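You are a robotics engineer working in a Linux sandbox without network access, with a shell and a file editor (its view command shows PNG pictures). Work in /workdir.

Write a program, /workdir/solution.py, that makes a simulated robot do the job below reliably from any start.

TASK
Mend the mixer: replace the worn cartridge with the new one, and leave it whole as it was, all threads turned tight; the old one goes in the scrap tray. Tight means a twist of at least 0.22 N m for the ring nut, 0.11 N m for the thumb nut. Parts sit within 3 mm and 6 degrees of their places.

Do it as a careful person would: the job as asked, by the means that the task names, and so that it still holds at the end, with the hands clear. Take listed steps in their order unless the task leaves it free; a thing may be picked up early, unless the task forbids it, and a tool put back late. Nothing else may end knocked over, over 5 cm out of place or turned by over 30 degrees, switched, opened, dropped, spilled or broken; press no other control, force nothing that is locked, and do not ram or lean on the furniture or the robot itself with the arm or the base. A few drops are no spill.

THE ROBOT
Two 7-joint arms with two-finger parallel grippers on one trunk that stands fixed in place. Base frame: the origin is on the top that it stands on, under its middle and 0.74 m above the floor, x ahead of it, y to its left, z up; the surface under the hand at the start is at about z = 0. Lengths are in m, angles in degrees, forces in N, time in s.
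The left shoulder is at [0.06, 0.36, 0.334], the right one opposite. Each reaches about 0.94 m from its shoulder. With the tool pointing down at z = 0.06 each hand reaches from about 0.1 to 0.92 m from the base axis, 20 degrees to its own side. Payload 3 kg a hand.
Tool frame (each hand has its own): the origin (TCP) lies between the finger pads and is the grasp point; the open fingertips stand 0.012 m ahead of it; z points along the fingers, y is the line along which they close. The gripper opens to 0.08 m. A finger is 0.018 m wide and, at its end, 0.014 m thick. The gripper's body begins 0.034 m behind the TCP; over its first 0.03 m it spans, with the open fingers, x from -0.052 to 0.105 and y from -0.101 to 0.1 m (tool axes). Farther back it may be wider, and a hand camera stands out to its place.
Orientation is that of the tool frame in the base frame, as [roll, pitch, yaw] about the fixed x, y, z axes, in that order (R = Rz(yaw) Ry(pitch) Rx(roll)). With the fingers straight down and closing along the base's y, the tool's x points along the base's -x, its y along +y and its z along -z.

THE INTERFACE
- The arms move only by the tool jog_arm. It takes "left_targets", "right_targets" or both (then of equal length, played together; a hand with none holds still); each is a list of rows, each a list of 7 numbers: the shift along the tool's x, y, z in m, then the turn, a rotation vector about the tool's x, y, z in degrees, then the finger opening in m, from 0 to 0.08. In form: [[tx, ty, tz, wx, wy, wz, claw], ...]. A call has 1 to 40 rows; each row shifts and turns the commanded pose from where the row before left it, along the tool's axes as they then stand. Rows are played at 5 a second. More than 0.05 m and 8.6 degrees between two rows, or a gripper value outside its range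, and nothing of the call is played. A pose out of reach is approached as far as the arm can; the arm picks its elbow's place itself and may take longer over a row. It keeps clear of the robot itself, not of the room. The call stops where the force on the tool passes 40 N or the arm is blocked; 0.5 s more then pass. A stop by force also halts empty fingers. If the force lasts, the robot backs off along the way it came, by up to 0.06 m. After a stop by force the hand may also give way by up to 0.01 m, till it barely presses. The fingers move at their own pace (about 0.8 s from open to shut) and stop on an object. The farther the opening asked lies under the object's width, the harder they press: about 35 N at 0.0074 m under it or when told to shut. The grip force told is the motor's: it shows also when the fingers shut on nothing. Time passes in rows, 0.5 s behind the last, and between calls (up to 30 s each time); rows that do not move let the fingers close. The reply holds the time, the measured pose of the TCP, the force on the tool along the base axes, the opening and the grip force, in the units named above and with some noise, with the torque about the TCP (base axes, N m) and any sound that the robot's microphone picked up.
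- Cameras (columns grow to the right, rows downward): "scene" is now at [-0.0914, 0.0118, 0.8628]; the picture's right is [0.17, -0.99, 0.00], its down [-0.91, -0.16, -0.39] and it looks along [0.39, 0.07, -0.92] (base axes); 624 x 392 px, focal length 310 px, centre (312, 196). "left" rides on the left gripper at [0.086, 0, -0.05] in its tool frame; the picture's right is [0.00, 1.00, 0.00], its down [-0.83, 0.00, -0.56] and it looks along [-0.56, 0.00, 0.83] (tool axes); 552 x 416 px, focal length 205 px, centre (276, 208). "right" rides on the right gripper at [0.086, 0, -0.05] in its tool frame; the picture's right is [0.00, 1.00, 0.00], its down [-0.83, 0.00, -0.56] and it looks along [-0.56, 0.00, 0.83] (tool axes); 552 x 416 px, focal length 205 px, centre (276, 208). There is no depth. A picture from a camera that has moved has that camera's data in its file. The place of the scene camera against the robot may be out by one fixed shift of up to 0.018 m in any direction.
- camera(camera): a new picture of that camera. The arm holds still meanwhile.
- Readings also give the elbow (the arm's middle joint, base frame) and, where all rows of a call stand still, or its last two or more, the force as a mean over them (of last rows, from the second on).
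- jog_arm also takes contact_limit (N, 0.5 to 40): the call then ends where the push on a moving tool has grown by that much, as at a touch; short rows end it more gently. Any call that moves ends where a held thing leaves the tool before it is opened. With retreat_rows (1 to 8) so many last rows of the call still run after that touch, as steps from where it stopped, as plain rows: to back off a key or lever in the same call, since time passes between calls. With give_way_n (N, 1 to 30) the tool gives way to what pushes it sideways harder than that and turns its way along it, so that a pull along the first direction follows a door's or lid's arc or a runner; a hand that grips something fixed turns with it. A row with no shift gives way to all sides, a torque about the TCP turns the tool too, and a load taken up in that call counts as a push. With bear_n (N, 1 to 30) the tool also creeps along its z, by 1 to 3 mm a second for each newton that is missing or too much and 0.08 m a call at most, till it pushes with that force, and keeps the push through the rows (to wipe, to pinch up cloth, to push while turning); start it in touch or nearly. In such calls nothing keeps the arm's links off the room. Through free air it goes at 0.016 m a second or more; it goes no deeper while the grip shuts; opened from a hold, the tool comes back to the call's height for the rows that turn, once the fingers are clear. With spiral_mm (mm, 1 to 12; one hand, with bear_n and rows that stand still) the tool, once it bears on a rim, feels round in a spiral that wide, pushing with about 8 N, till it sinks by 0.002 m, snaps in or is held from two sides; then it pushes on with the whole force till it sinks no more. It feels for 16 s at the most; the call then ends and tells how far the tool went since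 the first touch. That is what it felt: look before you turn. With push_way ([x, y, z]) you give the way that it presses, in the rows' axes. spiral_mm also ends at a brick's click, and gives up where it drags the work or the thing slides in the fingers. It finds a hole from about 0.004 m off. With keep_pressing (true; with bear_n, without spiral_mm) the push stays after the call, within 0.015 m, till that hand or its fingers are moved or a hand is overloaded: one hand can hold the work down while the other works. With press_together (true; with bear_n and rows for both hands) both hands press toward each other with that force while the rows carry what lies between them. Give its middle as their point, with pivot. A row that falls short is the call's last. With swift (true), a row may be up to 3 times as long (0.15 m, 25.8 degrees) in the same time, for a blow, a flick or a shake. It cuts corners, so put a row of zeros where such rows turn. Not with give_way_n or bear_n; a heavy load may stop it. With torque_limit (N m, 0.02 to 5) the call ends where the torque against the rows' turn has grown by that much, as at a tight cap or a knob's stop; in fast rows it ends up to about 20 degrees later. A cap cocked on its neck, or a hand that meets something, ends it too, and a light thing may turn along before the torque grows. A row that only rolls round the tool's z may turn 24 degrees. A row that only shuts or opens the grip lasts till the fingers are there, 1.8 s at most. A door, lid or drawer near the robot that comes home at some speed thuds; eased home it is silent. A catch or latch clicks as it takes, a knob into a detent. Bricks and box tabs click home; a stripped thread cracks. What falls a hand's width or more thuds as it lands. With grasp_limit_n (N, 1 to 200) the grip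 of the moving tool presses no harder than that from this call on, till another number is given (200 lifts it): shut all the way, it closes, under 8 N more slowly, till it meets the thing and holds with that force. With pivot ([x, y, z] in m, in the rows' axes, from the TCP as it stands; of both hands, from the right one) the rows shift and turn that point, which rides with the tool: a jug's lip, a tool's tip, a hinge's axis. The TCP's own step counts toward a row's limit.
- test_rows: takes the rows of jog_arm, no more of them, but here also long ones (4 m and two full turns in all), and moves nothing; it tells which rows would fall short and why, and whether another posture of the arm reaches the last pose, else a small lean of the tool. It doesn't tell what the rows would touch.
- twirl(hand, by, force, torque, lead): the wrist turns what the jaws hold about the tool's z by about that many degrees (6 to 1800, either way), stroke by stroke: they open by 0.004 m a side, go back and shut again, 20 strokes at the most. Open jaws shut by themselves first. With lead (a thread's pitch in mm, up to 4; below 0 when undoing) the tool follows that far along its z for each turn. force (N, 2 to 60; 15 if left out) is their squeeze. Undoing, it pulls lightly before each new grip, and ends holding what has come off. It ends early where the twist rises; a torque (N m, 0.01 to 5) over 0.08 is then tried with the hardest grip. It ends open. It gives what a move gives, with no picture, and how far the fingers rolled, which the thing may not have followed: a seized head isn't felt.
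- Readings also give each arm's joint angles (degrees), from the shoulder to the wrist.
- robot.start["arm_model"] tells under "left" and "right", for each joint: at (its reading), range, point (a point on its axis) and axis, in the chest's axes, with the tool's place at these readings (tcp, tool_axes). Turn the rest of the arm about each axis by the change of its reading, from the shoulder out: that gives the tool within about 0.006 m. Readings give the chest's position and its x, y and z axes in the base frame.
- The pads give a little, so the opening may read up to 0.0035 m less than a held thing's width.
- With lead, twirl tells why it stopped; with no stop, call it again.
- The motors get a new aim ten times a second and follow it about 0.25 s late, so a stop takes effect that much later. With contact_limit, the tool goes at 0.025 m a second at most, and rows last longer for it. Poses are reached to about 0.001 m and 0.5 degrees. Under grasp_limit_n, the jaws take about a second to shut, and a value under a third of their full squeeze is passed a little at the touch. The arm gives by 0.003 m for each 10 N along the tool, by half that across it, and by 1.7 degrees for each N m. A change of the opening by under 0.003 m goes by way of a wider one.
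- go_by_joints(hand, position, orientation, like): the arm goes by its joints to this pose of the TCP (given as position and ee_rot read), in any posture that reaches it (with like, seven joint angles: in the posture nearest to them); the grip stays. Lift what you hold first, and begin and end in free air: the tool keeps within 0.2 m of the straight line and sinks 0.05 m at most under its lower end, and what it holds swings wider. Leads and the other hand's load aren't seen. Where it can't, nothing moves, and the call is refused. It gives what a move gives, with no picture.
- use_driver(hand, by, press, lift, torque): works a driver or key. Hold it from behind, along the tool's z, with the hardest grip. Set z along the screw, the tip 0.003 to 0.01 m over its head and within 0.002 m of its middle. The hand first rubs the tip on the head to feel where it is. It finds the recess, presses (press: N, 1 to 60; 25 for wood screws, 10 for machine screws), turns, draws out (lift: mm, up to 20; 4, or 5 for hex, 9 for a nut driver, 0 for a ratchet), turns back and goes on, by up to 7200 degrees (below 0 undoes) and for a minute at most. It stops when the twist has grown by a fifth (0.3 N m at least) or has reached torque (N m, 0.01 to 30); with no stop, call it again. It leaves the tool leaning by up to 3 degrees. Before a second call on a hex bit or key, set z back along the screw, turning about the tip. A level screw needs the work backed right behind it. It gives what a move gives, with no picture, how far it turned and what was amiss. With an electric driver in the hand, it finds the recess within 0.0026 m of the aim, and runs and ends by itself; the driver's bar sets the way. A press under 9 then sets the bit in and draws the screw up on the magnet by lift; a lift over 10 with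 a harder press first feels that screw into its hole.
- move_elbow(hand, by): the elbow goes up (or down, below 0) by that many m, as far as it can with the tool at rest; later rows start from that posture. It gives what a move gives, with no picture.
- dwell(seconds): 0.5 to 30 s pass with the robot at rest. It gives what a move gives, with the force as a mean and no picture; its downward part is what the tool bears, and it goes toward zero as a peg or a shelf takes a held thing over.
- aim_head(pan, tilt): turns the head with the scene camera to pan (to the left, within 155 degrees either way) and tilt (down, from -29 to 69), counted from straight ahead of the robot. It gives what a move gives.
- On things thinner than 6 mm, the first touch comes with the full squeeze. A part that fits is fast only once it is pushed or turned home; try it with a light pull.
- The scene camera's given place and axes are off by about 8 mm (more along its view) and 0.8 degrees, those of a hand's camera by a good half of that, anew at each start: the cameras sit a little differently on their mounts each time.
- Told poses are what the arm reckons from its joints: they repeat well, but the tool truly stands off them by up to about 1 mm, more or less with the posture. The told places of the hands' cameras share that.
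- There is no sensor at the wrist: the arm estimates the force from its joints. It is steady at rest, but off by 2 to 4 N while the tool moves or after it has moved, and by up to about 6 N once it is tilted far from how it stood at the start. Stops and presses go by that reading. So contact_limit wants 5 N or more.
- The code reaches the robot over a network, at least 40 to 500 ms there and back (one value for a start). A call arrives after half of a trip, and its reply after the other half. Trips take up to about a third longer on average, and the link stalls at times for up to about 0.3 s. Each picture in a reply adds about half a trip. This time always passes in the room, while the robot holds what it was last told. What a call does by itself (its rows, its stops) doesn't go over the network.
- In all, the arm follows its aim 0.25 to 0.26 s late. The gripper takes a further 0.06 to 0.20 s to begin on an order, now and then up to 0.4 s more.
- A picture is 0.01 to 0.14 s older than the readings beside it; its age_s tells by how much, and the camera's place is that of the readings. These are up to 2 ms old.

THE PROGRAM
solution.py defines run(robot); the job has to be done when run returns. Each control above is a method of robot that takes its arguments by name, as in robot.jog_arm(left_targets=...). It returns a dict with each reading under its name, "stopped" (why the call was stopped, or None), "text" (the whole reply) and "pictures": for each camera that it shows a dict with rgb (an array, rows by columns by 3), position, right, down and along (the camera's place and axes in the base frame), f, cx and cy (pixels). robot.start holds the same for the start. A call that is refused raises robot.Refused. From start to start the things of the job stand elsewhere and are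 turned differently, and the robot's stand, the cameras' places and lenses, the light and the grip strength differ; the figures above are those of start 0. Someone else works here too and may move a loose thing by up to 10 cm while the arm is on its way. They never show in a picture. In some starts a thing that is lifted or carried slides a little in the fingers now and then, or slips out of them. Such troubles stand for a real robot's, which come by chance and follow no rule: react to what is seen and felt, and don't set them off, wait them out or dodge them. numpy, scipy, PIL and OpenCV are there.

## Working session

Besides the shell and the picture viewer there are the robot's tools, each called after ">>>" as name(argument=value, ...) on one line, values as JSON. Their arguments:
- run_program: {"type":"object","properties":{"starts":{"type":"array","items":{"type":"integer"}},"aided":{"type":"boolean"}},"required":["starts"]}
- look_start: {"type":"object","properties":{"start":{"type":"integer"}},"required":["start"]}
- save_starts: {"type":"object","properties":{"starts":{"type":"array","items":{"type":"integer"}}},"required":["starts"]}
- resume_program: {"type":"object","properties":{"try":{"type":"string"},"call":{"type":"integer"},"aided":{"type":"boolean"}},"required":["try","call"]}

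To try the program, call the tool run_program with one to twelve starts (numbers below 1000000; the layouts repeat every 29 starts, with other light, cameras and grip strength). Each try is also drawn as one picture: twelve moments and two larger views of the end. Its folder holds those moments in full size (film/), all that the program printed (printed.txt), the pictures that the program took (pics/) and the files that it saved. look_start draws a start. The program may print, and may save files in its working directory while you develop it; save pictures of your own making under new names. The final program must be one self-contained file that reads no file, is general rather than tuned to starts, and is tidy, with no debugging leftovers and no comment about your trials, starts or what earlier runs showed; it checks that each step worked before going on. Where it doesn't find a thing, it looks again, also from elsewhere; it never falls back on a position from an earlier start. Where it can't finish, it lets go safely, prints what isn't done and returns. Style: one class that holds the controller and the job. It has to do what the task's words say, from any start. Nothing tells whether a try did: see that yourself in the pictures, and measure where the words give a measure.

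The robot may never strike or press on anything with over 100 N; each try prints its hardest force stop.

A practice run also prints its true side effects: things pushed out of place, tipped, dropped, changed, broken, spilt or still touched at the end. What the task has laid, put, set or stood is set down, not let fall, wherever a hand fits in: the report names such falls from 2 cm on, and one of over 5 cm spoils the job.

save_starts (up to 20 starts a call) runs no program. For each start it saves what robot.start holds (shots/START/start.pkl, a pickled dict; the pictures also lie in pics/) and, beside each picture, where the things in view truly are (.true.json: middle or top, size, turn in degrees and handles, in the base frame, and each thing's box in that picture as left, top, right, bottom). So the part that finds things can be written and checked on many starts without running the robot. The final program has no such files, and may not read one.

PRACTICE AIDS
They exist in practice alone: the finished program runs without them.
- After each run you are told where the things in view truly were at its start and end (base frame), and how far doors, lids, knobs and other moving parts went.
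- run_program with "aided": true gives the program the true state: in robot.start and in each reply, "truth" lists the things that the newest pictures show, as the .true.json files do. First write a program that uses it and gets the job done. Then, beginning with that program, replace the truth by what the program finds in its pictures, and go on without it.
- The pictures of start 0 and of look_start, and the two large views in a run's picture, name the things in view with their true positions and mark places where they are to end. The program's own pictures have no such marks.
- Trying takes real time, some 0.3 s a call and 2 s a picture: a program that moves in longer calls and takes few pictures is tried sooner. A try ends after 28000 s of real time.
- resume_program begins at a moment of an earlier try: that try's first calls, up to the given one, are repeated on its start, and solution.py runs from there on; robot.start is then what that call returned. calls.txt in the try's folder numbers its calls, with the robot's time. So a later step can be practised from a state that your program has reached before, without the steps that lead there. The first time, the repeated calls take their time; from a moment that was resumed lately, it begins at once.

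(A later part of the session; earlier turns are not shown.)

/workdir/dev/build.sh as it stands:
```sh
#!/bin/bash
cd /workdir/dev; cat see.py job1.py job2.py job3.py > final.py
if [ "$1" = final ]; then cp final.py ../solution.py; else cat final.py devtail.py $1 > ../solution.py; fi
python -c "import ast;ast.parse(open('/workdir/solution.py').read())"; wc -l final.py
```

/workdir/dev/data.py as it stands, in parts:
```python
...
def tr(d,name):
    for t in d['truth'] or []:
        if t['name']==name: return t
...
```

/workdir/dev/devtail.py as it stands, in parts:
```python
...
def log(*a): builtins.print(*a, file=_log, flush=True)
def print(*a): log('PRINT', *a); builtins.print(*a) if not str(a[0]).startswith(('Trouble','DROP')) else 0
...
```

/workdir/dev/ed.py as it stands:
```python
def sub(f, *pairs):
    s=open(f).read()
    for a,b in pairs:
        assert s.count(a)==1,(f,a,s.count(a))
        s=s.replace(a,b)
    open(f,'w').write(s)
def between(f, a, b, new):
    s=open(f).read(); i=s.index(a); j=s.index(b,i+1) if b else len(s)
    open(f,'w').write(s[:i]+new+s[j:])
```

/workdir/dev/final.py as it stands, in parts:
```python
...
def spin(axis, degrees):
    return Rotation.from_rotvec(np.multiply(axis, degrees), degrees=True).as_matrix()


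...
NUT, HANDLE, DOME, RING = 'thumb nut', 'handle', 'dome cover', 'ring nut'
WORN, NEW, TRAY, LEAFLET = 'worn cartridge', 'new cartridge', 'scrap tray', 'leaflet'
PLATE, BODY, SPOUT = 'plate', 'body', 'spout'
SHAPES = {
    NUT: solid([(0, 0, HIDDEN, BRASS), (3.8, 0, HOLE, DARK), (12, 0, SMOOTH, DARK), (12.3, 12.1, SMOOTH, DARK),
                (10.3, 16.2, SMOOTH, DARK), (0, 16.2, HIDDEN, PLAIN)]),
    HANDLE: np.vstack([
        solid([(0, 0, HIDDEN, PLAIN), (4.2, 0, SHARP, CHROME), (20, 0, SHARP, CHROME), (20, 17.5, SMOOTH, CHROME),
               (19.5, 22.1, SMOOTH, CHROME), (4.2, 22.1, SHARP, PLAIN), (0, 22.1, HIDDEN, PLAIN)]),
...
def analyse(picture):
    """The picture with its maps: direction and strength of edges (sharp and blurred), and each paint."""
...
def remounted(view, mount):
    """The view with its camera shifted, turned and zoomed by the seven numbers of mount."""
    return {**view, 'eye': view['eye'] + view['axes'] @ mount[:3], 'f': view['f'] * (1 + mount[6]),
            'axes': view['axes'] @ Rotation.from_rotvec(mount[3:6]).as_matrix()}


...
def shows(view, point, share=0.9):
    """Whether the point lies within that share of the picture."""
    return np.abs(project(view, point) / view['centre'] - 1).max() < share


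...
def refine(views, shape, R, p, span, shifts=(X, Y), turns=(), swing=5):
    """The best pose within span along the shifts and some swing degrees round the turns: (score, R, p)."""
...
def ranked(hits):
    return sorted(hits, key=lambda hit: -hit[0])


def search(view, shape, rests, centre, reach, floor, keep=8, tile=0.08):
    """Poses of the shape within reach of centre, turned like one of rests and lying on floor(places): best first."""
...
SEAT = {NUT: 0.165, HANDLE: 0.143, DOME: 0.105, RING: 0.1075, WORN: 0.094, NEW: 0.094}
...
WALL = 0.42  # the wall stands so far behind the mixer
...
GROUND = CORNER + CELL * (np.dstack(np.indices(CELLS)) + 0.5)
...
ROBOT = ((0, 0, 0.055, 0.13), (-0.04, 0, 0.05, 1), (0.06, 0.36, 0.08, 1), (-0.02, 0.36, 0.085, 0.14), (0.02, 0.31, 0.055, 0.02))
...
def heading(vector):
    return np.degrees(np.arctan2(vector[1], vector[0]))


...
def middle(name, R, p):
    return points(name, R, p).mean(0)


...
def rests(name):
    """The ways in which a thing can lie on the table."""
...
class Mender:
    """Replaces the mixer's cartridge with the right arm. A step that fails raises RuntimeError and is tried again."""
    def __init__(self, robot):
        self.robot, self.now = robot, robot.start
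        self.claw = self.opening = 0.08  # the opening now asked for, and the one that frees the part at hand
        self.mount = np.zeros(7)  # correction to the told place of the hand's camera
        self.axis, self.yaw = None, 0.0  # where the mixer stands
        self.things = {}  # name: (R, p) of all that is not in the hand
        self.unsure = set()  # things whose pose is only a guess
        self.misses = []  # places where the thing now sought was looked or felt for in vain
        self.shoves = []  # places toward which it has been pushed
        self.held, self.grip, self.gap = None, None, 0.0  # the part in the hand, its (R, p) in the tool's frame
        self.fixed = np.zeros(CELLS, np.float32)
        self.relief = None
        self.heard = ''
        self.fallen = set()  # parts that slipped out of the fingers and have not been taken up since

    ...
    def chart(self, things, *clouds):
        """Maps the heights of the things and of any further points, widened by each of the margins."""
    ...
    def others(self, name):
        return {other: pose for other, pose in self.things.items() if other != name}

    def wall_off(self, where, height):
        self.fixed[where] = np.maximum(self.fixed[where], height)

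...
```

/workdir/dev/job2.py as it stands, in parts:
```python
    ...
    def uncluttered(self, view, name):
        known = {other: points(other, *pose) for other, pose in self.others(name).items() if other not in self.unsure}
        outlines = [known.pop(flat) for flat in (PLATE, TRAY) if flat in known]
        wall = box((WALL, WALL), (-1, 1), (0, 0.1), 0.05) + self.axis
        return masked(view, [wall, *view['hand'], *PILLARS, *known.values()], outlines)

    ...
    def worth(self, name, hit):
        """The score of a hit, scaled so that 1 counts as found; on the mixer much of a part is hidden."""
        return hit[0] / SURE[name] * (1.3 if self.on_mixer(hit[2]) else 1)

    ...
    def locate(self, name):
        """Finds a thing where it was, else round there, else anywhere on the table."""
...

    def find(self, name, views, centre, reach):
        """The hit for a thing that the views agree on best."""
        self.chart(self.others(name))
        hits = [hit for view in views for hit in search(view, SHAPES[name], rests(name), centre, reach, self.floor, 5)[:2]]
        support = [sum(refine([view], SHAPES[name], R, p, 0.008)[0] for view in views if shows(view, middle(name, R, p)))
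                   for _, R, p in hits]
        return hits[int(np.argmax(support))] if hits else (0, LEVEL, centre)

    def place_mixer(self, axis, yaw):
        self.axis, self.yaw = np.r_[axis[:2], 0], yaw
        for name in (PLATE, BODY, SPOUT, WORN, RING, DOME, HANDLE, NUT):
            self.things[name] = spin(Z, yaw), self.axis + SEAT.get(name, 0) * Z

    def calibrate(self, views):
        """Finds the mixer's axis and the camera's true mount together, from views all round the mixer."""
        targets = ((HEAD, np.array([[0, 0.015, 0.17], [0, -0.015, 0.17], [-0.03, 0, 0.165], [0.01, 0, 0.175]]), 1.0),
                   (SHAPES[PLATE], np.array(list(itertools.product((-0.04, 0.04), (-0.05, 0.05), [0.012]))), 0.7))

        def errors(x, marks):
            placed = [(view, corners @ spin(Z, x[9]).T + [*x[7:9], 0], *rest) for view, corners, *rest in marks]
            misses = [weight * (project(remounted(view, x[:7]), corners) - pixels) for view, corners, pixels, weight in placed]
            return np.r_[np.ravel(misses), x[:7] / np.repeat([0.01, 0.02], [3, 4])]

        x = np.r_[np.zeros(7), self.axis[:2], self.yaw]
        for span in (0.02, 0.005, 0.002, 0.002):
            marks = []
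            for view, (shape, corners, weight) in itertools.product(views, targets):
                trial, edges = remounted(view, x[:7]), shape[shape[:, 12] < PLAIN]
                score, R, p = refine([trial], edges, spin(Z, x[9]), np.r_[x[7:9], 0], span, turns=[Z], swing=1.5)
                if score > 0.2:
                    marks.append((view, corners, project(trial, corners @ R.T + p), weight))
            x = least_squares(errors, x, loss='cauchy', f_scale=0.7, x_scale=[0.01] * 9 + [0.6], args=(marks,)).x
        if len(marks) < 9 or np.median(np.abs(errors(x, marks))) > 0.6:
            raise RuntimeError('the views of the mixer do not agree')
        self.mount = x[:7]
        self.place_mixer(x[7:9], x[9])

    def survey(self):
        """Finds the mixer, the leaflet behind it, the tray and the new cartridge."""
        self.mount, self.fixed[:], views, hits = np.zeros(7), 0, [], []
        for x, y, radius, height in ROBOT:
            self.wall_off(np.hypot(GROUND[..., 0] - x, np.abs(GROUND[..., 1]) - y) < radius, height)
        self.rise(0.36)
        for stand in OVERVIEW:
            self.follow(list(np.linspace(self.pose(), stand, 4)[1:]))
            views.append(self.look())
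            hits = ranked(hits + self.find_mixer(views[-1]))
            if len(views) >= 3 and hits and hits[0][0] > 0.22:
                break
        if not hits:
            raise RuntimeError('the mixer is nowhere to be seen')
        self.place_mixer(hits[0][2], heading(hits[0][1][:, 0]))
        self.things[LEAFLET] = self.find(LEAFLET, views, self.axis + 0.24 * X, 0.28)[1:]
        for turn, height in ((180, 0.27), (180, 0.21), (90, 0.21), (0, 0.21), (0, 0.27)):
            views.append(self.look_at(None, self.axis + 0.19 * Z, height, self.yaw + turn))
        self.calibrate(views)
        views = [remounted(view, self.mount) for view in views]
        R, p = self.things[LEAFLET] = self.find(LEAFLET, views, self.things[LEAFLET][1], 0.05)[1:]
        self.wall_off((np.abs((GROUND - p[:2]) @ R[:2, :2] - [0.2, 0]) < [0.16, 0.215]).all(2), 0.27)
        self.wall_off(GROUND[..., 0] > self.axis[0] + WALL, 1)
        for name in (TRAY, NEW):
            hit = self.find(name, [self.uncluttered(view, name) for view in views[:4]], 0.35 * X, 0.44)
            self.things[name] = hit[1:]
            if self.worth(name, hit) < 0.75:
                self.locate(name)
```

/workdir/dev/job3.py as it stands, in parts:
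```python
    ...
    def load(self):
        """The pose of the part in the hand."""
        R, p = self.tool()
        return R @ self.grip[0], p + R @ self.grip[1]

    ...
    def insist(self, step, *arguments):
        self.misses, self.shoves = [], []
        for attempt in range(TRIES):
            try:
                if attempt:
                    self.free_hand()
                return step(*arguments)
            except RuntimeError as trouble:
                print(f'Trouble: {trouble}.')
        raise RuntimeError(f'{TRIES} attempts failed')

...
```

View /workdir/pics/m1.png

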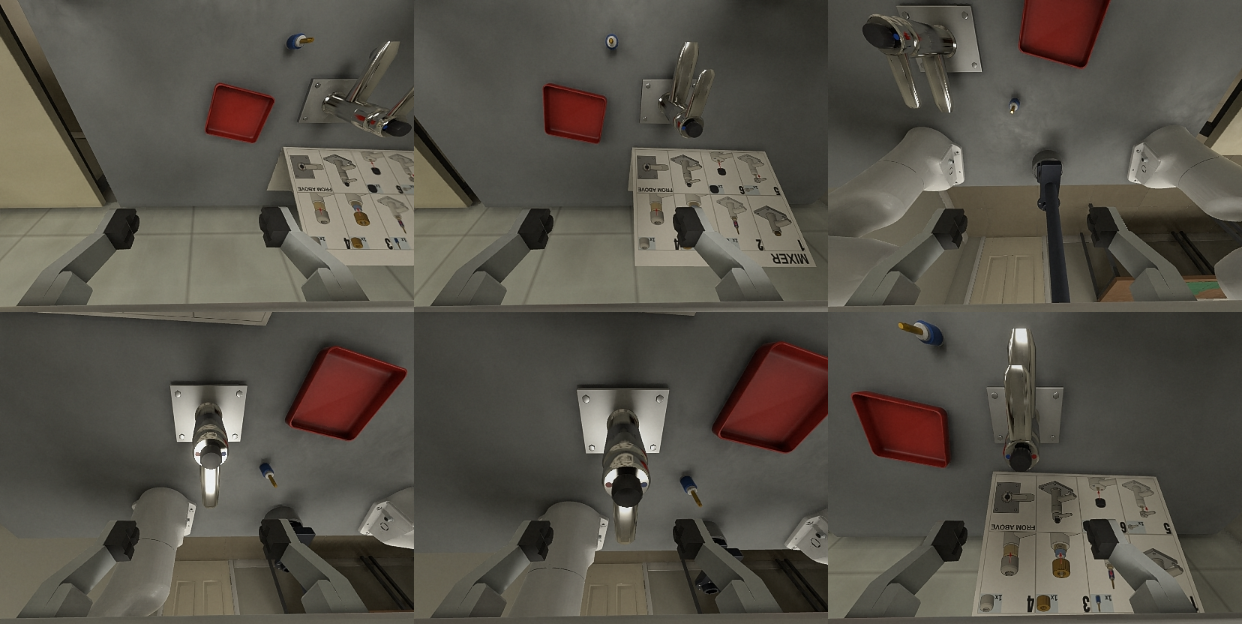

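```bash
cd /workdir/dev; cat > t_leaf.py <<'E'
from t_drop import *
import time
def one(r):
    fs=sorted(glob.glob(r+'/v*survey*.pkl')); ds=[load(f) for f in fs]
    later=load(sorted(glob.glob(r+'/v*.pkl'))[len(fs)+1])
    ts=[tr(d,'leaflet') for d in ds if tr(d,'leaflet')]
    if not ts: return None
    t=ts[0]; j=Mender(Rb); k=len(ds)-5
    def wall():
        j.fixed[:]=0
        for x, y, radius, height in ROBOT: j.wall_off(np.hypot(GROUND[..., 0] - x, np.abs(GROUND[..., 1]) - y) < radius, height)
        j.wall_off(GROUND[..., 0] > j.axis[0] + WALL, 1)
    j.place_mixer(ds[k]['state']['axis'],ds[k]['state']['yaw']); wall()
    views=[analyse(d) for d in ds]
    e=lambda h:'%.2f %s %3d'%(h[0],((h[2]-t['centre'])[:2]*1000).round(),round(heading(h[1][:,0])-90-t['yaw']))
    t0=time.process_time(); a=j.find(LEAFLET, views[:k], j.axis+0.24*X, 0.28); t1=time.process_time()
    j.place_mixer(later['state']['axis'],later['state']['yaw']); wall()
    views=[remounted(v,later['state']['mount']) for v in views]
    b=j.find(LEAFLET, views, a[2], 0.05); t2=time.process_time()
    per=[round(refine([v],SHAPES[LEAFLET],*b[1:],0.004)[0],2) for v in views if shows(v,middle(LEAFLET,*b[1:]))]
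    return r[-11:],k,e(a),'|',e(b),per,'%.0f %.0f'%(t1-t0,t2-t1)
rs=[r for r in sorted(glob.glob('/workdir/runs/0[34]*')) if glob.glob(r+'/v008_survey*')]
with Pool(2) as P:
    for x in P.imap(one,rs):
        if x: print(*x,flush=True)
E
timeout 570 python t_leaf.py
```

```text
/036_start1 3 0.31 [-22.  -6.]   0 | 0.44 [-4.  0.]   0 [np.float64(0.5), np.float64(0.44), np.float64(0.01), np.float64(0.1), np.float64(0.18)] 8 3
036_start16 3 0.39 [-20.  13.]   1 | 0.55 [-2.  0.]   0 [np.float64(0.68), np.float64(0.55), np.float64(0.16), np.float64(0.24)] 9 2
036_start19 3 0.40 [-11.  -4.]   1 | 0.57 [-2.  1.]   0 [np.float64(0.26), np.float64(0.57), np.float64(0.01), np.float64(0.12), np.float64(0.18)] 9 2
036_start20 3 0.54 [-3. -2.]   0 | 0.12 [-1. -0.]   0 [np.float64(0.58), np.float64(0.54), np.float64(0.12), np.float64(0.17)] 8 2
036_start21 3 0.55 [-3. -5.]   0 | 0.12 [-1. -1.]   0 [np.float64(0.6), np.float64(0.53), np.float64(0.01), np.float64(0.13), np.float64(0.16)] 8 2
036_start23 3 0.35 [-23. -32.]   0 | 0.59 [-3. -2.]   0 [np.float64(0.25), np.float64(0.59), np.float64(0.03), np.float64(0.12), np.float64(0.21)] 8 2
036_start24 3 0.53 [-3.  5.]  -1 | 0.16 [-3. -5.]   0 [np.float64(0.32), np.float64(0.3), np.float64(0.1), np.float64(0.16)] 8 2
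036_start25 3 0.59 [3. 2.]   0 | 0.47 [-1. -3.]   0 [np.float64(0.47), np.float64(0.59), np.float64(0.13), np.float64(0.18)] 9 2
036_start28 3 0.45 [-5. -2.]  -2 | 0.54 [-3. -0.]   0 [np.float64(0.57), np.float64(0.54), np.float64(0.0), np.float64(0.11), np.float64(0.15)] 7 2
/036_start3 3 0.52 [-4. -4.]   0 | 0.55 [-2. -3.]   0 [np.float64(0.3), np.float64(0.55), np.float64(0.01), np.float64(0.14), np.float64(0.18)] 8 2
/036_start5 3 0.61 [ 0. -3.]   0 | 0.19 [-2. -1.]   0 [np.float64(0.6), np.float64(0.64), np.float64(0.01), np.float64(0.1), np.float64(0.19)] 7 2
/036_start6 3 0.41 [18. -1.]   0 | 0.29 [ 9. -0.]   1 [np.float64(0.29), np.float64(0.24), np.float64(0.12), np.float64(0.19)] 8 2
/037_start1 3 0.30 [-22.  -6.]   0 | 0.48 [-3. -0.]   0 [np.float64(0.51), np.float64(0.49), np.float64(0.01), np.float64(0.1), np.float64(0.18)] 7 2
037_start10 3 0.43 [2. 1.]  -1 | 0.59 [-1. -1.]   0 [np.float64(0.53), np.float64(0.59), np.float64(0.01), np.float64(0.14), np.float64(0.2)] 7 2
037_start11 3 0.57 [ 3. -4.]   1 | 0.62 [-1. -3.]   0 [np.float64(0.62), np.float64(0.6), np.float64(0.14), np.float64(0.21)] 8 2
037_start13 3 0.63 [ 0. -6.]   1 | 0.57 [-1. -2.]   0 [np.float64(0.28), np.float64(0.57), np.float64(0.01), np.float64(0.17), np.float64(0.25)] 8 2
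037_start14 3 0.34 [-22.  10.]   1 | 0.55 [-0. -3.]  -1 [np.float64(0.55), np.float64(0.61), np.float64(0.01), np.float64(0.17), np.float64(0.22)] 8 2
037_start17 3 0.31 [-10.   2.]   0 | 0.13 [-1.  1.]   0 [np.float64(0.32), np.float64(0.48), np.float64(0.02), np.float64(0.13), np.float64(0.21)] 8 2
/037_start2 3 0.27 [ 3. -3.]   0 | 0.62 [-2. -0.]   0 [np.float64(0.31), np.float64(0.62), np.float64(0.01), np.float64(0.14), np.float64(0.18)] 8 2
037_start22 3 0.45 [-3. -5.]  -1 | 0.08 [-1.  1.]   0 [np.float64(0.56), np.float64(0.54), np.float64(0.08), np.float64(0.17)] 8 2
/037_start4 3 0.53 [ 3. -4.]   0 | 0.14 [-2.  0.]   0 [np.float64(0.53), np.float64(0.42), np.float64(0.14), np.float64(0.22)] 9 2
/037_start6 3 0.41 [18. -1.]   0 | 0.48 [ 2. -2.]   1 [np.float64(0.53), np.float64(0.64), np.float64(0.16), np.float64(0.25)] 8 2
/037_start7 3 0.53 [ 2. -3.]   1 | 0.00 [-2. -2.]   0 [np.float64(0.61), np.float64(0.6), np.float64(0.15), np.float64(0.23)] 8 2
/037_start9 3 0.43 [ 6. -8.]   0 | 0.42 [ 0. -3.]   0 [np.float64(0.42), np.float64(0.61), np.float64(0.01), np.float64(0.15), np.float64(0.24)] 9 2
038_start29 3 0.52 [ 6. -2.]  -1 | 0.65 [-2.  0.]   0 [np.float64(0.64), np.float64(0.65), np.float64(0.19), np.float64(0.25)] 9 2
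038_start30 3 0.43 [14. -2.]   0 | 0.31 [9. 0.]   0 [np.float64(0.31), np.float64(0.19), np.float64(0.01), np.float64(0.08), np.float64(0.12)] 8 2
038_start31 3 0.32 [-6. -2.]  -4 | 0.63 [-0. -0.]   0 [np.float64(0.34), np.float64(0.63), np.float64(0.01), np.float64(0.15), np.float64(0.21)] 9 2
038_start32 3 0.50 [ 1. -1.]   0 | 0.18 [-2. -1.]   0 [np.float64(0.26), np.float64(0.49), np.float64(0.01), np.float64(0.14), np.float64(0.18)] 9 2
038_start33 3 0.38 [-19. -16.]   0 | 0.56 [-2. -2.]   0 [np.float64(0.56), np.float64(0.52), np.float64(0.12), np.float64(0.21)] 9 2
038_start34 3 0.65 [ 2. -1.]   1 | 0.64 [-2. -0.]   1 [np.float64(0.59), np.float64(0.64), np.float64(0.11), np.float64(0.2)] 8 2
038_start35 3 0.62 [-4. -1.]   0 | 0.25 [-1. -1.]   0 [np.float64(0.61), np.float64(0.58), np.float64(0.01), np.float64(0.18), np.float64(0.25)] 8 2
038_start36 3 0.55 [-1.  1.]  -1 | 0.61 [-3.  0.]   0 [np.float64(0.64), np.float64(0.61), np.float64(0.16), np.float64(0.24)] 8 2
038_start37 3 0.42 [1. 5.]   4 | 0.53 [-4. -1.]   0 [np.float64(0.53), np.float64(0.43), np.float64(0.11), np.float64(0.15)] 8 2
038_start38 3 0.37 [-8. -5.]  -1 | 0.22 [-1. -1.]  -1 [np.float64(0.47), np.float64(0.57), np.float64(0.02), np.float64(0.17), np.float64(0.22)] 9 2
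038_start39 3 0.37 [-12. -11.]  -2 | 0.57 [-4. -1.]   0 [np.float64(0.55), np.float64(0.57), np.float64(0.01), np.float64(0.12), np.float64(0.19)] 8 2
038_start40 3 0.44 [-1. -1.]  -2 | 0.59 [-1. -1.]   0 [np.float64(0.59), np.float64(0.59), np.float64(0.14), np.float64(0.16)] 9 2
/039_start0 3 0.37 [-15. -14.]  -2 | 0.00 [-2. -3.]   0 [np.float64(0.58), np.float64(0.63), np.float64(0.17), np.float64(0.25)] 9 2
039_start12 3 0.52 [-9. -2.]   0 | 0.59 [-2. -3.]   0 [np.float64(0.58), np.float64(0.59), np.float64(0.16), np.float64(0.24)] 8 2
039_start15 3 0.61 [ 2. -3.]  -1 | 0.22 [-2.  2.]   0 [np.float64(0.25), np.float64(0.58), np.float64(0.02), np.float64(0.14), np.float64(0.22)] 8 2
/039_start3 3 0.34 [-4. -6.]   0 | 0.55 [-2. -4.]   0 [np.float64(0.32), np.float64(0.55), np.float64(0.01), np.float64(0.14), np.float64(0.19)] 9 2
/039_start5 3 0.61 [ 1. -3.]   0 | 0.66 [-2. -1.]   0 [np.float64(0.61), np.float64(0.66), np.float64(0.01), np.float64(0.11), np.float64(0.2)] 8 2
/039_start8 3 0.44 [17.  5.]   0 | 0.62 [ 1. -0.]   0 [np.float64(0.64), np.float64(0.65), np.float64(0.1), np.float64(0.19)] 8 2
/040_start0 3 0.39 [-18.  -8.]  -2 | 0.24 [-2. -1.]   0 [np.float64(0.54), np.float64(0.58), np.float64(0.16), np.float64(0.24)] 9 2
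040_start12 3 0.52 [-8. -2.]   0 | 0.58 [-2. -4.]   1 [np.float64(0.56), np.float64(0.58), np.float64(0.16), np.float64(0.24)] 8 2
040_start15 3 0.61 [ 3. -2.]  -1 | 0.22 [-2.  2.]   0 [np.float64(0.26), np.float64(0.62), np.float64(0.02), np.float64(0.14), np.float64(0.22)] 9 2
/040_start3 3 0.34 [-4. -6.]   0 | 0.54 [-2. -3.]   0 [np.float64(0.31), np.float64(0.54), np.float64(0.01), np.float64(0.13), np.float64(0.19)] 10 2
/040_start5 3 0.62 [ 0. -3.]   0 | 0.11 [-2. -1.]   0 [np.float64(0.62), np.float64(0.65), np.float64(0.01), np.float64(0.11), np.float64(0.2)] 9 2
/040_start8 3 0.43 [17.  5.]   0 | 0.63 [ 1. -1.]   0 [np.float64(0.63), np.float64(0.64), np.float64(0.09), np.float64(0.17)] 9 2
/041_start1 3 0.31 [-22.  -6.]   0 | 0.50 [-3. -0.]   0 [np.float64(0.53), np.float64(0.5), np.float64(0.01), np.float64(0.1), np.float64(0.19)] 9 3
/041_start2 3 0.27 [ 3. -3.]   0 | 0.31 [-2. -2.]   0 [np.float64(0.31), np.float64(0.62), np.float64(0.01), np.float64(0.13), np.float64(0.18)] 10 2
/041_start4 3 0.59 [ 6. -5.]   0 | 0.48 [-3. -0.]   0 [np.float64(0.56), np.float64(0.48), np.float64(0.14), np.float64(0.23)] 10 2
/041_start6 3 0.49 [17. -7.]   0 | 0.53 [-1. -1.]   0 [np.float64(0.57), np.float64(0.61), np.float64(0.01), np.float64(0.15), np.float64(0.25)] 9 2
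/041_start7 3 0.49 [ 3. -2.]   0 | 0.47 [-5. -2.]   0 [np.float64(0.49), np.float64(0.47), np.float64(0.14), np.float64(0.23)] 9 2
/041_start9 3 0.32 [ 6. -3.]   0 | 0.60 [ 1. -3.]   0 [np.float64(0.41), np.float64(0.6), np.float64(0.01), np.float64(0.15), np.float64(0.24)] 10 2
042_start41 3 0.57 [0. 3.]   0 | 0.56 [-1. -1.]   0 [np.float64(0.56), np.float64(0.47), np.float64(0.14), np.float64(0.19)] 9 2
042_start42 3 0.26 [-16. -17.]   1 | 0.62 [-2. -2.]   0 [np.float64(0.31), np.float64(0.62), np.float64(0.01), np.float64(0.17), np.float64(0.24)] 10 2
042_start43 3 0.49 [ 1. -4.]  -2 | 0.24 [-0.  0.]   0 [np.float64(0.55), np.float64(0.61), np.float64(0.01), np.float64(0.17), np.float64(0.24)] 10 2
042_start44 3 0.66 [ 5. -1.]  -1 | 0.63 [ 2. -2.]   0 [np.float64(0.22), np.float64(0.63), np.float64(0.01), np.float64(0.15), np.float64(0.23)] 8 2
042_start45 3 0.54 [0. 1.]   2 | 0.57 [-2.  0.]   0 [np.float64(0.57), np.float64(0.45), np.float64(0.15), np.float64(0.21)] 10 2
042_start46 3 0.44 [-5. -9.]  -1 | 0.15 [-2. -0.]   0 [np.float64(0.34), np.float64(0.54), np.float64(0.02), np.float64(0.15), np.float64(0.22)] 9 2
042_start47 3 0.29 [  5. -11.]  -1 | 0.00 [-2. -2.]   0 [np.float64(0.4), np.float64(0.6), np.float64(0.01), np.float64(0.15), np.float64(0.2)] 8 2
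042_start48 3 0.25 [-7. -7.]   0 | 0.14 [-1.  1.]   0 [np.float64(0.23), np.float64(0.58), np.float64(0.01), np.float64(0.14), np.float64(0.18)] 10 2
042_start49 3 0.52 [-7.  3.]  -1 | 0.36 [-10.   4.]   0 [np.float64(0.43), np.float64(0.36), np.float64(0.0), np.float64(0.07), np.float64(0.11)] 9 2
042_start50 3 0.47 [-1. -8.]   0 | 0.57 [-2. -1.]  -1 [np.float64(0.58), np.float64(0.57), np.float64(0.01), np.float64(0.13), np.float64(0.16)] 9 2
042_start51 3 0.41 [-11.  -8.]   0 | 0.00 [-0. -6.]   0 [np.float64(0.63), np.float64(0.62), np.float64(0.09), np.float64(0.18)] 9 2
042_start52 3 0.61 [ 5. -3.]   0 | 0.61 [ 0. -2.]   0 [np.float64(0.23), np.float64(0.61), np.float64(0.03), np.float64(0.12), np.float64(0.22)] 8 2
```

```bash
cd /workdir/dev; python - <<'E'
from ed import *
between('job2.py','    def find(self, name','    def calibrate','''    def find(self, name, views, centre, reach):
        """The pose of a thing that the views agree on most, with its score in the best of them."""
        self.chart(self.others(name))
        hits = [hit for view in views for hit in search(view, SHAPES[name], rests(name), centre, reach, self.floor, 5)[:2]]
        found = []
        for _, R, p in hits:
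            scores = [refine([view], SHAPES[name], R, p, 0.008)[0] for view in views if shows(view, middle(name, R, p))]
            found.append((sum(scores), max(scores, default=0), R, p))
        return ranked(found)[0][1:] if found else (0, LEVEL, centre)

    def place_mixer(self, axis, yaw):
        """Notes where the mixer stands, and charts the wall behind it and the robot."""
        self.axis, self.yaw = np.r_[axis[:2], 0], yaw
        for name in (PLATE, BODY, SPOUT, WORN, RING, DOME, HANDLE, NUT):
            self.things[name] = spin(Z, yaw), self.axis + SEAT.get(name, 0) * Z
        self.fixed[:] = GROUND[..., 0] > self.axis[0] + WALL
        for x, y, radius, height in ROBOT:
            self.wall_off(np.hypot(GROUND[..., 0] - x, np.abs(GROUND[..., 1]) - y) < radius, height)

    def place_leaflet(self, views):
        """Fixes the leaflet's pose, and charts the stand behind it."""
        for reach in (0.05, 0.4):
            score, R, p = self.find(LEAFLET, views, self.things[LEAFLET][1], reach)
            if score > 0.25:
                break
        else:
            raise RuntimeError('the leaflet is nowhere to be seen')
        self.things[LEAFLET] = R, p
        self.wall_off((np.abs((GROUND - p[:2]) @ R[:2, :2] - [0.2, 0]) < [0.16, 0.215]).all(2), 0.27)

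''')
sub('job2.py',("""        self.mount, self.fixed[:], views, hits = np.zeros(7), 0, [], []
        for x, y, radius, height in ROBOT:
            self.wall_off(np.hypot(GROUND[..., 0] - x, np.abs(GROUND[..., 1]) - y) < radius, height)
""","""        self.mount, views, hits = np.zeros(7), [], []
"""),("""        R, p = self.things[LEAFLET] = self.find(LEAFLET, views, self.things[LEAFLET][1], 0.05)[1:]
        self.wall_off((np.abs((GROUND - p[:2]) @ R[:2, :2] - [0.2, 0]) < [0.16, 0.215]).all(2), 0.27)
        self.wall_off(GROUND[..., 0] > self.axis[0] + WALL, 1)
""","""        self.place_leaflet(views)
"""))
E
./build.sh; sed -n '/def survey/,$p' job2.py; for r in ../runs/0{37,38,39,40,41,42}_*; do echo $(basename $r) $(grep -h "= find scrap\|= find new" $r/log.txt | sed 's/.*-> (//; s/ lean.*//'); done | paste - - - - -
```

```text
1242 final.py
    def survey(self):
        """Finds the mixer, the leaflet behind it, the tray and the new cartridge."""
        self.mount, views, hits = np.zeros(7), [], []
        self.rise(0.36)
        for stand in OVERVIEW:
            self.follow(list(np.linspace(self.pose(), stand, 4)[1:]))
            views.append(self.look())
            hits = ranked(hits + self.find_mixer(views[-1]))
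            if len(views) >= 3 and hits and hits[0][0] > 0.22:
                break
        if not hits:
            raise RuntimeError('the mixer is nowhere to be seen')
        self.place_mixer(hits[0][2], heading(hits[0][1][:, 0]))
        self.things[LEAFLET] = self.find(LEAFLET, views, self.axis + 0.24 * X, 0.28)[1:]
        for turn, height in ((180, 0.27), (180, 0.21), (90, 0.21), (0, 0.21), (0, 0.27)):
            views.append(self.look_at(None, self.axis + 0.19 * Z, height, self.yaw + turn))
        self.calibrate(views)
        views = [remounted(view, self.mount) for view in views]
        self.place_leaflet(views)
        for name in (TRAY, NEW):
            hit = self.find(name, [self.uncluttered(view, name) for view in views[:4]], 0.35 * X, 0.44)
            self.things[name] = hit[1:]
            if self.worth(name, hit) < 0.75:
                self.locate(name)
037_start1 0.77 0.25	037_start10 0.63 0.22	037_start11 0.72 0.22	037_start13 0.76 0.28	037_start14 0.26 0.34
037_start17 0.76 0.29	037_start2 0.71 0.24	037_start22 0.55 0.28	037_start4 0.75 0.17	037_start6 0.69 0.26
037_start7 0.63 0.32	037_start9 0.79 0.27	038_start29 0.79 0.21	038_start30 0.78 0.30	038_start31 0.35 0.27
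038_start32 0.61 0.21	038_start33 0.75 0.31	038_start34 0.72 0.20	038_start35 0.68 0.19	038_start36 0.68 0.16
038_start37 0.24 0.03	038_start38 0.73 0.32	038_start39 0.79 0.21	038_start40 0.76 0.30	039_start0 0.71 0.18
039_start12 0.79 0.20	039_start15 0.17 0.21	039_start3 0.72 0.35	039_start5 0.69 0.17	039_start8 0.24 0.14
040_start0 0.63 0.18	040_start12 0.76 0.30	040_start15 0.14 0.21	040_start3 0.72 0.35	040_start5 0.70 0.17
040_start8 0.24 0.00	041_start1 0.72 0.28	041_start2 0.62 0.22	041_start4 0.66 0.15	041_start6 0.69 0.21
041_start7 0.64 0.31	041_start9 0.79 0.28	042_start41 0.75 0.26	042_start42 0.74 0.26	042_start43 0.70 0.33
042_start44 0.83 0.22	042_start45 0.12 0.25	042_start46 0.69 0.20	042_start47 0.62 0.15	042_start48 0.70 0.20
042_start49 0.66 0.31	042_start50 0.67 0.22	042_start51 0.74 0.39	042_start52 0.62 0.30	
```

```bash
cd /workdir/dev; python - <<'E'
from ed import *
sub('job2.py',("""            hit = self.find(name, [self.uncluttered(view, name) for view in views[:4]], 0.35 * X, 0.44)
            self.things[name] = hit[1:]
            if self.worth(name, hit) < 0.75:
                self.locate(name)
""","""            self.things[name] = self.find(name, [self.uncluttered(view, name) for view in views[:4]], 0.35 * X, 0.44)[1:]
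            self.locate(name)
"""))
E
./build.sh x1.py; awk 'length>120{print FILENAME": "FNR": "length}' see.py job1.py job2.py job3.py | wc -l; awk 'length>128{print FILENAME": "FNR": "length}' see.py job1.py job2.py job3.py
```

```text
1240 final.py
21
see.py: 89: 129
```

>>> run_program(starts=[42,53,54,55,56,57], aided=true)

```text
start 42: the program ran to its end; ended at 2890 s after 1520 calls; force stops 0; side effects: none; picture: runs/043_start42/film.png
truly, at the start (base frame, m): new cartridge middle [0.197, 0.091, 0.04], turned -84.0 degrees; dome cover middle [0.322, 0.23, 0.123], turned -90.0 degrees; mixer handle middle [0.289, 0.23, 0.156], turned -90.0 degrees; thumb nut middle [0.322, 0.23, 0.174], turned -90.0 degrees; scrap top [0.352, -0.011, 0.004], turned 167.0 degrees; scrap tray middle [0.352, -0.011, 0.014], turned 167.0 degrees; leaflet middle [0.562, 0.349, 0.133], turned -93.0 degrees
truly, at the end (base frame, m): new cartridge middle [0.322, 0.23, 0.133], turned -115.0 degrees; dome cover middle [0.322, 0.23, 0.123], turned -89.0 degrees; mixer handle middle [0.289, 0.23, 0.156], turned -90.0 degrees; thumb nut middle [0.355, 0.148, 0.013], turned 23.0 degrees; worn cartridge middle [0.355, -0.011, 0.044], turned -89.0 degrees; scrap top [0.352, -0.012, 0.004], turned 167.0 degrees; leaflet middle [0.562, 0.349, 0.133], turned -93.0 degrees; scrap tray middle [0.352, -0.012, 0.014], turned 167.0 degrees
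Giving up: 6 attempts failed. Not done: fit the thumb nut; leave the worn cartridge in the tray.
t 2890.4 pictures 311 lowest elbow (0.3691, -0.0169, -0.6752) cpu 420

start 53: the program ran to its end; ended at 1800 s after 901 calls; force stops 0; side effects: mx worn was dropped, not set down; picture: runs/043_start53/film.png
truly, at the start (base frame, m): new cartridge middle [0.306, 0.14, 0.04], turned -77.0 degrees; dome cover middle [0.322, 0.03, 0.123], turned -90.0 degrees; mixer handle middle [0.289, 0.03, 0.156], turned -90.0 degrees; thumb nut middle [0.322, 0.03, 0.174], turned -90.0 degrees; scrap top [0.326, -0.185, 0.004], turned -49.0 degrees; leaflet middle [0.584, 0.023, 0.133], turned -92.0 degrees
truly, at the end (base frame, m): new cartridge middle [0.306, 0.14, 0.04], turned -77.0 degrees; ring nut middle [0.42, -0.33, 0.012], turned -98.0 degrees; dome cover middle [0.539, -0.392, 0.018], turned -90.0 degrees; mixer handle middle [0.349, -0.086, 0.011], turned -119.0 degrees; thumb nut middle [0.509, -0.242, 0.009], turned -76.0 degrees; worn cartridge middle [0.475, -0.068, 0.012], turned 9.0 degrees; scrap top [0.322, -0.193, 0.004], turned -47.0 degrees; leaflet middle [0.584, 0.023, 0.133], turned -92.0 degrees; scrap tray middle [0.322, -0.193, 0.014], turned -47.0 degrees
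Giving up: 6 attempts failed. Not done: take off the worn cartridge; fit the new cartridge; fit the ring nut; fit the dome cover; fit the handle; fit the thumb nut; leave the worn cartridge in the tray.
t 1800.3 pictures 184 lowest elbow (0.408, -0.2172, -0.5171) cpu 236

start 54: the program ran to its end; ended at 1214 s after 484 calls; force stops 0; side effects: none; picture: runs/043_start54/film.png
truly, at the start (base frame, m): new cartridge middle [0.355, 0.268, 0.04], turned -151.0 degrees; dome cover middle [0.272, 0.23, 0.123], turned -90.0 degrees; mixer handle middle [0.239, 0.23, 0.156], turned -90.0 degrees; thumb nut middle [0.272, 0.23, 0.174], turned -90.0 degrees; scrap top [0.242, 0.018, 0.004], turned -119.0 degrees; leaflet middle [0.529, 0.222, 0.133], turned -98.0 degrees
truly, at the end (base frame, m): new cartridge middle [0.272, 0.23, 0.133], turned 10.0 degrees; dome cover middle [0.272, 0.23, 0.123], turned 115.0 degrees; mixer handle middle [0.239, 0.23, 0.156], turned -90.0 degrees; thumb nut middle [0.272, 0.23, 0.174], turned -40.0 degrees; worn cartridge middle [0.242, 0.018, 0.044], turned -89.0 degrees; scrap top [0.242, 0.018, 0.004], turned -119.0 degrees; leaflet middle [0.529, 0.222, 0.133], turned -97.0 degrees; scrap tray middle [0.242, 0.018, 0.014], turned -119.0 degrees
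The mixer is mended.
t 1213.5 pictures 58 lowest elbow (0.422, 0.203, -0.64) cpu 79

start 55: the program ran to its end; ended at 1313 s after 521 calls; force stops 0; side effects: none; picture: runs/043_start55/film.png
truly, at the start (base frame, m): new cartridge middle [0.421, -0.127, 0.04], turned 168.0 degrees; dome cover middle [0.372, 0.08, 0.123], turned -90.0 degrees; mixer handle middle [0.339, 0.08, 0.156], turned -90.0 degrees; thumb nut middle [0.372, 0.08, 0.174], turned -90.0 degrees; scrap top [0.406, -0.296, 0.004], turned -67.0 degrees; leaflet middle [0.63, -0.003, 0.133], turned -94.0 degrees; scrap tray middle [0.406, -0.296, 0.014], turned -67.0 degrees
truly, at the end (base frame, m): new cartridge middle [0.372, 0.08, 0.133], turned 167.0 degrees; dome cover middle [0.372, 0.08, 0.123], turned -89.0 degrees; mixer handle middle [0.339, 0.08, 0.156], turned -89.0 degrees; thumb nut middle [0.372, 0.08, 0.174], turned -46.0 degrees; worn cartridge middle [0.412, -0.298, 0.016], turned -60.0 degrees; scrap top [0.406, -0.296, 0.004], turned -67.0 degrees; leaflet middle [0.631, -0.001, 0.133], turned -94.0 degrees
The mixer is mended.
t 1312.8 pictures 62 lowest elbow (0.531, 0.321, -0.3491) cpu 93

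start 56: the program ran to its end; ended at 1188 s after 503 calls; force stops 0; side effects: none; picture: runs/043_start56/film.png
truly, at the start (base frame, m): new cartridge middle [0.335, 0.052, 0.04], turned 101.0 degrees; dome cover middle [0.372, 0.18, 0.123], turned -90.0 degrees; mixer handle middle [0.339, 0.18, 0.156], turned -90.0 degrees; thumb nut middle [0.372, 0.18, 0.174], turned -90.0 degrees; scrap top [0.382, -0.144, 0.004], turned -109.0 degrees; leaflet middle [0.657, 0.291, 0.133], turned -86.0 degrees
truly, at the end (base frame, m): dome cover middle [0.372, 0.18, 0.123], turned -90.0 degrees; mixer handle middle [0.339, 0.18, 0.156], turned -90.0 degrees; thumb nut middle [0.372, 0.18, 0.174], turned -91.0 degrees; worn cartridge middle [0.386, -0.156, 0.017], turned -150.0 degrees; scrap top [0.382, -0.144, 0.004], turned -109.0 degrees; leaflet middle [0.657, 0.291, 0.133], turned -86.0 degrees
The mixer is mended.
t 1187.7 pictures 56 lowest elbow (0.478, 0.217, -0.1119) cpu 59

start 57: the program ran to its end; ended at 1089 s after 525 calls; force stops 0; side effects: none; picture: runs/043_start57/film.png
truly, at the start (base frame, m): new cartridge middle [0.423, 0.073, 0.04], turned -20.0 degrees; dome cover middle [0.372, 0.18, 0.123], turned -90.0 degrees; mixer handle middle [0.339, 0.18, 0.156], turned -90.0 degrees; thumb nut middle [0.372, 0.18, 0.174], turned -90.0 degrees; scrap top [0.274, -0.047, 0.004], turned -152.0 degrees; leaflet middle [0.561, 0.175, 0.133], turned -92.0 degrees
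truly, at the end (base frame, m): new cartridge middle [0.449, 0.111, 0.013], turned -7.0 degrees; ring nut middle [0.599, -0.211, 0.012], turned 111.0 degrees; dome cover middle [0.541, -0.33, 0.018], turned -90.0 degrees; mixer handle middle [0.357, -0.21, 0.013], turned -90.0 degrees; thumb nut middle [0.512, -0.183, 0.009], turned -89.0 degrees; worn cartridge middle [0.421, -0.36, 0.013], turned 179.0 degrees; scrap top [0.274, -0.047, 0.004], turned -152.0 degrees; leaflet middle [0.562, 0.175, 0.133], turned -92.0 degrees; scrap tray middle [0.274, -0.047, 0.014], turned -152.0 degrees
Giving up: 6 attempts failed. Not done: fit the new cartridge; fit the ring nut; fit the dome cover; fit the handle; fit the thumb nut; leave the worn cartridge in the tray.
t 1089.0 pictures 90 lowest elbow (0.3919, -0.2158, -0.524) cpu 136
```

```bash
cd /workdir/dev; for d in ../runs/043_*; do echo "== $(basename $d): $(grep -h '^PRINT' $d/log.txt | sed 's/PRINT //; s/Trouble: //; s/ slipped out of the fingers/ SLIP/' | cut -c1-90 | tr '\n' '|')"; done; cat > tr2.sh <<'E'
#!/bin/bash
# tr2.sh run pattern [lines] [width]: compact trace from the first line that matches
awk "/$2/{g=1} g{print}" /workdir/runs/$1/log.txt | grep -v "unreachable\|refine\|^ *picture\|= approach .*[0-9] *cpu\|= refresh\|candidates\|feel_down\|= locate\|= shove\|^ *locate\|^ *examine\|= spots\|contact_limit': 6" | sed 's/  */ /g; s/cpu.*//' | cut -c1-${4:-190} | head -${3:-30}
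E
chmod +x tr2.sh; ./tr2.sh 043_start42 "^DROP thumb" 70 170
```

```text
== 043_start42: DROP handle|the handle SLIP.|DROP dome cover|the dome cover SLIP.|DROP thumb nut|the thumb nut SLIP.|the thumb nut is nowhere to be seen.|the thumb nut is nowhere to be seen.|the thumb nut is nowhere to be seen.|the thumb nut is nowhere to be seen.|the thumb nut is nowhere to be seen.|Giving up: 6 attempts failed. Not done: fit the thumb nut; leave the worn cartridge in the|t 2890.4 pictures 311 lowest elbow (0.3691, -0.0169, -0.6752) cpu 420|
== 043_start53: DROP thumb nut|the thumb nut SLIP.|DROP handle|the handle SLIP.|DROP worn cartridge|the worn cartridge SLIP.|the worn cartridge is nowhere to be seen.|the worn cartridge is nowhere to be seen.|the worn cartridge is nowhere to be seen.|the worn cartridge is nowhere to be seen.|the worn cartridge is nowhere to be seen.|Giving up: 6 attempts failed. Not done: take off the worn cartridge; fit the new cartridge|t 1800.3 pictures 184 lowest elbow (0.408, -0.2172, -0.5171) cpu 236|
== 043_start54: DROP thumb nut|the thumb nut SLIP.|DROP handle|the handle SLIP.|DROP ring nut|the ring nut SLIP.|DROP dome cover|the dome cover SLIP.|The mixer is mended.|t 1213.5 pictures 58 lowest elbow (0.422, 0.203, -0.64) cpu 79|
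== 043_start55: DROP thumb nut|the thumb nut SLIP.|DROP handle|the handle SLIP.|the ring nut SLIP.|DROP worn cartridge|the worn cartridge SLIP.|DROP dome cover|the dome cover SLIP.|The mixer is mended.|t 1312.8 pictures 62 lowest elbow (0.531, 0.321, -0.3491) cpu 93|
== 043_start56: DROP worn cartridge|the worn cartridge SLIP.|DROP new cartridge|the new cartridge SLIP.|DROP dome cover|the dome cover SLIP.|The mixer is mended.|t 1187.7 pictures 56 lowest elbow (0.478, 0.217, -0.1119) cpu 59|
== 043_start57: DROP handle|the handle SLIP.|DROP worn cartridge|the worn cartridge SLIP.|DROP new cartridge|the new cartridge SLIP.|the new cartridge lies out of reach.|the new cartridge lies out of reach.|the new cartridge lies out of reach.|the new cartridge lies out of reach.|the new cartridge is nowhere to be seen.|Giving up: 6 attempts failed. Not done: fit the new cartridge; fit the ring nut; fit the d|t 1089.0 pictures 90 lowest elbow (0.3919, -0.2158, -0.524) cpu 136|
DROP thumb nut row 17 of 25
PRINT DROP thumb nut
 > dwell {'seconds': 2} t=935.0 [ 0.3489 0.184 0.2258 -0.3997 0.2 ] F=[0.4, -0.1, -0.1] gap=0.0 
PRINT Trouble: the thumb nut slipped out of the fingers.
install thumb nut t=936.5
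 = examine -> False ERR [-2.3 0.8 -1. ] tilt 100/90 
 = examine -> False ERR [ -72.1 -659.9 -1. ] tilt 100/90 
 = examine -> False ERR [ 125.3 -612.8 -1. ] tilt 100/90 
 = examine -> False ERR [ 205.6 -611.9 -1. ] tilt 100/90 
 = examine -> False ERR [ 262.9 -658.5 -1. ] tilt 100/90 
 = examine -> False ERR [ 350.6 -608.8 -1. ] tilt 100/90 
 = examine -> False ERR [-117.8 -636.2 -1. ] tilt 100/90 
 = examine -> False ERR [-170. -620.4 -1. ] tilt 100/90 
 = examine -> False ERR [-338.2 -669.4 -1. ] tilt 100/90 
 = examine -> False ERR [-166. -663.4 -1. ] tilt 100/90 
 = examine -> False ERR [ 303.5 -619.9 -1. ] tilt 100/90 
PRINT Trouble: the thumb nut is nowhere to be seen.
install thumb nut t=1355.5
 = examine -> False ERR [ 203.6 -655.7 -1. ] tilt 100/90 
 = examine -> False ERR [ 355.5 -659.2 -1. ] tilt 100/90 
 = examine -> False ERR [ 267.6 -619.9 -1. ] tilt 100/90 
 = examine -> False ERR [ -75. -659.5 -1. ] tilt 100/90 
 = examine -> False ERR [ 118.9 -613. -1. ] tilt 100/90 
 = examine -> False ERR [-1. -0.7 -1. ] tilt 100/90 
 = examine -> False ERR [-111.1 -638.3 -1. ] tilt 100/90 
 = examine -> False ERR [-168.3 -621. -1. ] tilt 100/90 
 = examine -> False ERR [-171.5 -658.8 -1. ] tilt 100/90 
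 = examine -> False ERR [-110.2 85.7 -1. ] tilt 100/90 
PRINT Trouble: the thumb nut is nowhere to be seen.
install thumb nut t=1764.8
 = examine -> False ERR [-1.9 -0.5 -1. ] tilt 100/90 
 = examine -> False ERR [-108.4 85.3 -1. ] tilt 100/90 
 = examine -> False ERR [-170.8 -661.9 -1. ] tilt 100/90 
 = examine -> False ERR [-122.2 -635.4 -1. ] tilt 100/90 
 = examine -> False ERR [-168. -621.6 -1. ] tilt 100/90 
 = examine -> False ERR [ -34.4 -646. -1. ] tilt 100/90 
 = examine -> False ERR [ 112.8 -655.8 -1. ] tilt 100/90 
 = examine -> False ERR [ 188. -655.9 -1. ] tilt 100/90 
PRINT Trouble: the thumb nut is nowhere to be seen.
install thumb nut t=2124.5
 = examine -> False ERR [ 310.2 -629.7 -1. ] tilt 100/90 
 = examine -> False ERR [ 212. -651.2 -1. ] tilt 100/90 
 = examine -> False ERR [ 54.2 -655.8 -1. ] tilt 100/90 
 = examine -> False ERR [-115.4 -636.9 -1. ] tilt 100/90 
 = examine -> False ERR [-169.4 -620.9 -1. ] tilt 100/90 
 = examine -> False ERR [-180.5 -661.7 -1. ] tilt 100/90 
 = examine -> False ERR [ 110.9 -655.8 -1. ] tilt 100/90 
 = examine -> False ERR [ -36.3 -646.1 -1. ] tilt 100/90 
PRINT Trouble: the thumb nut is nowhere to be seen.
install thumb nut t=2502.8
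 = examine -> False ERR [-138.8 -645.2 -1. ] tilt 100/90 
 = examine -> False ERR [-138.9 -645.1 -1. ] tilt 100/90 
 = examine -> False ERR [-172.7 -633.4 -1. ] tilt 100/90 
 = examine -> False ERR [ 82.3 -649.2 -1. ] tilt 100/90 
 = examine -> False ERR [ 126.9 -609.8 -1. ] tilt 100/90 
 = examine -> False ERR [-338.6 -669.1 -1. ] tilt 100/90 
 = examine -> False ERR [ 188.5 -655.5 -1. ] tilt 100/90 
 = examine -> False ERR [-1.1 0.7 -4.9] tilt 100/0 
PRINT Trouble: the thumb nut is nowhere to be seen.
PRINT Giving up: 6 attempts failed. Not done: fit the thumb nut; leave the worn cartridge in the tray.
withdraw t=2884.5
 = withdraw -> None 
PRINT t 2890.4 pictures 311 lowest elbow (0.3691, -0.0169, -0.6752) 
```

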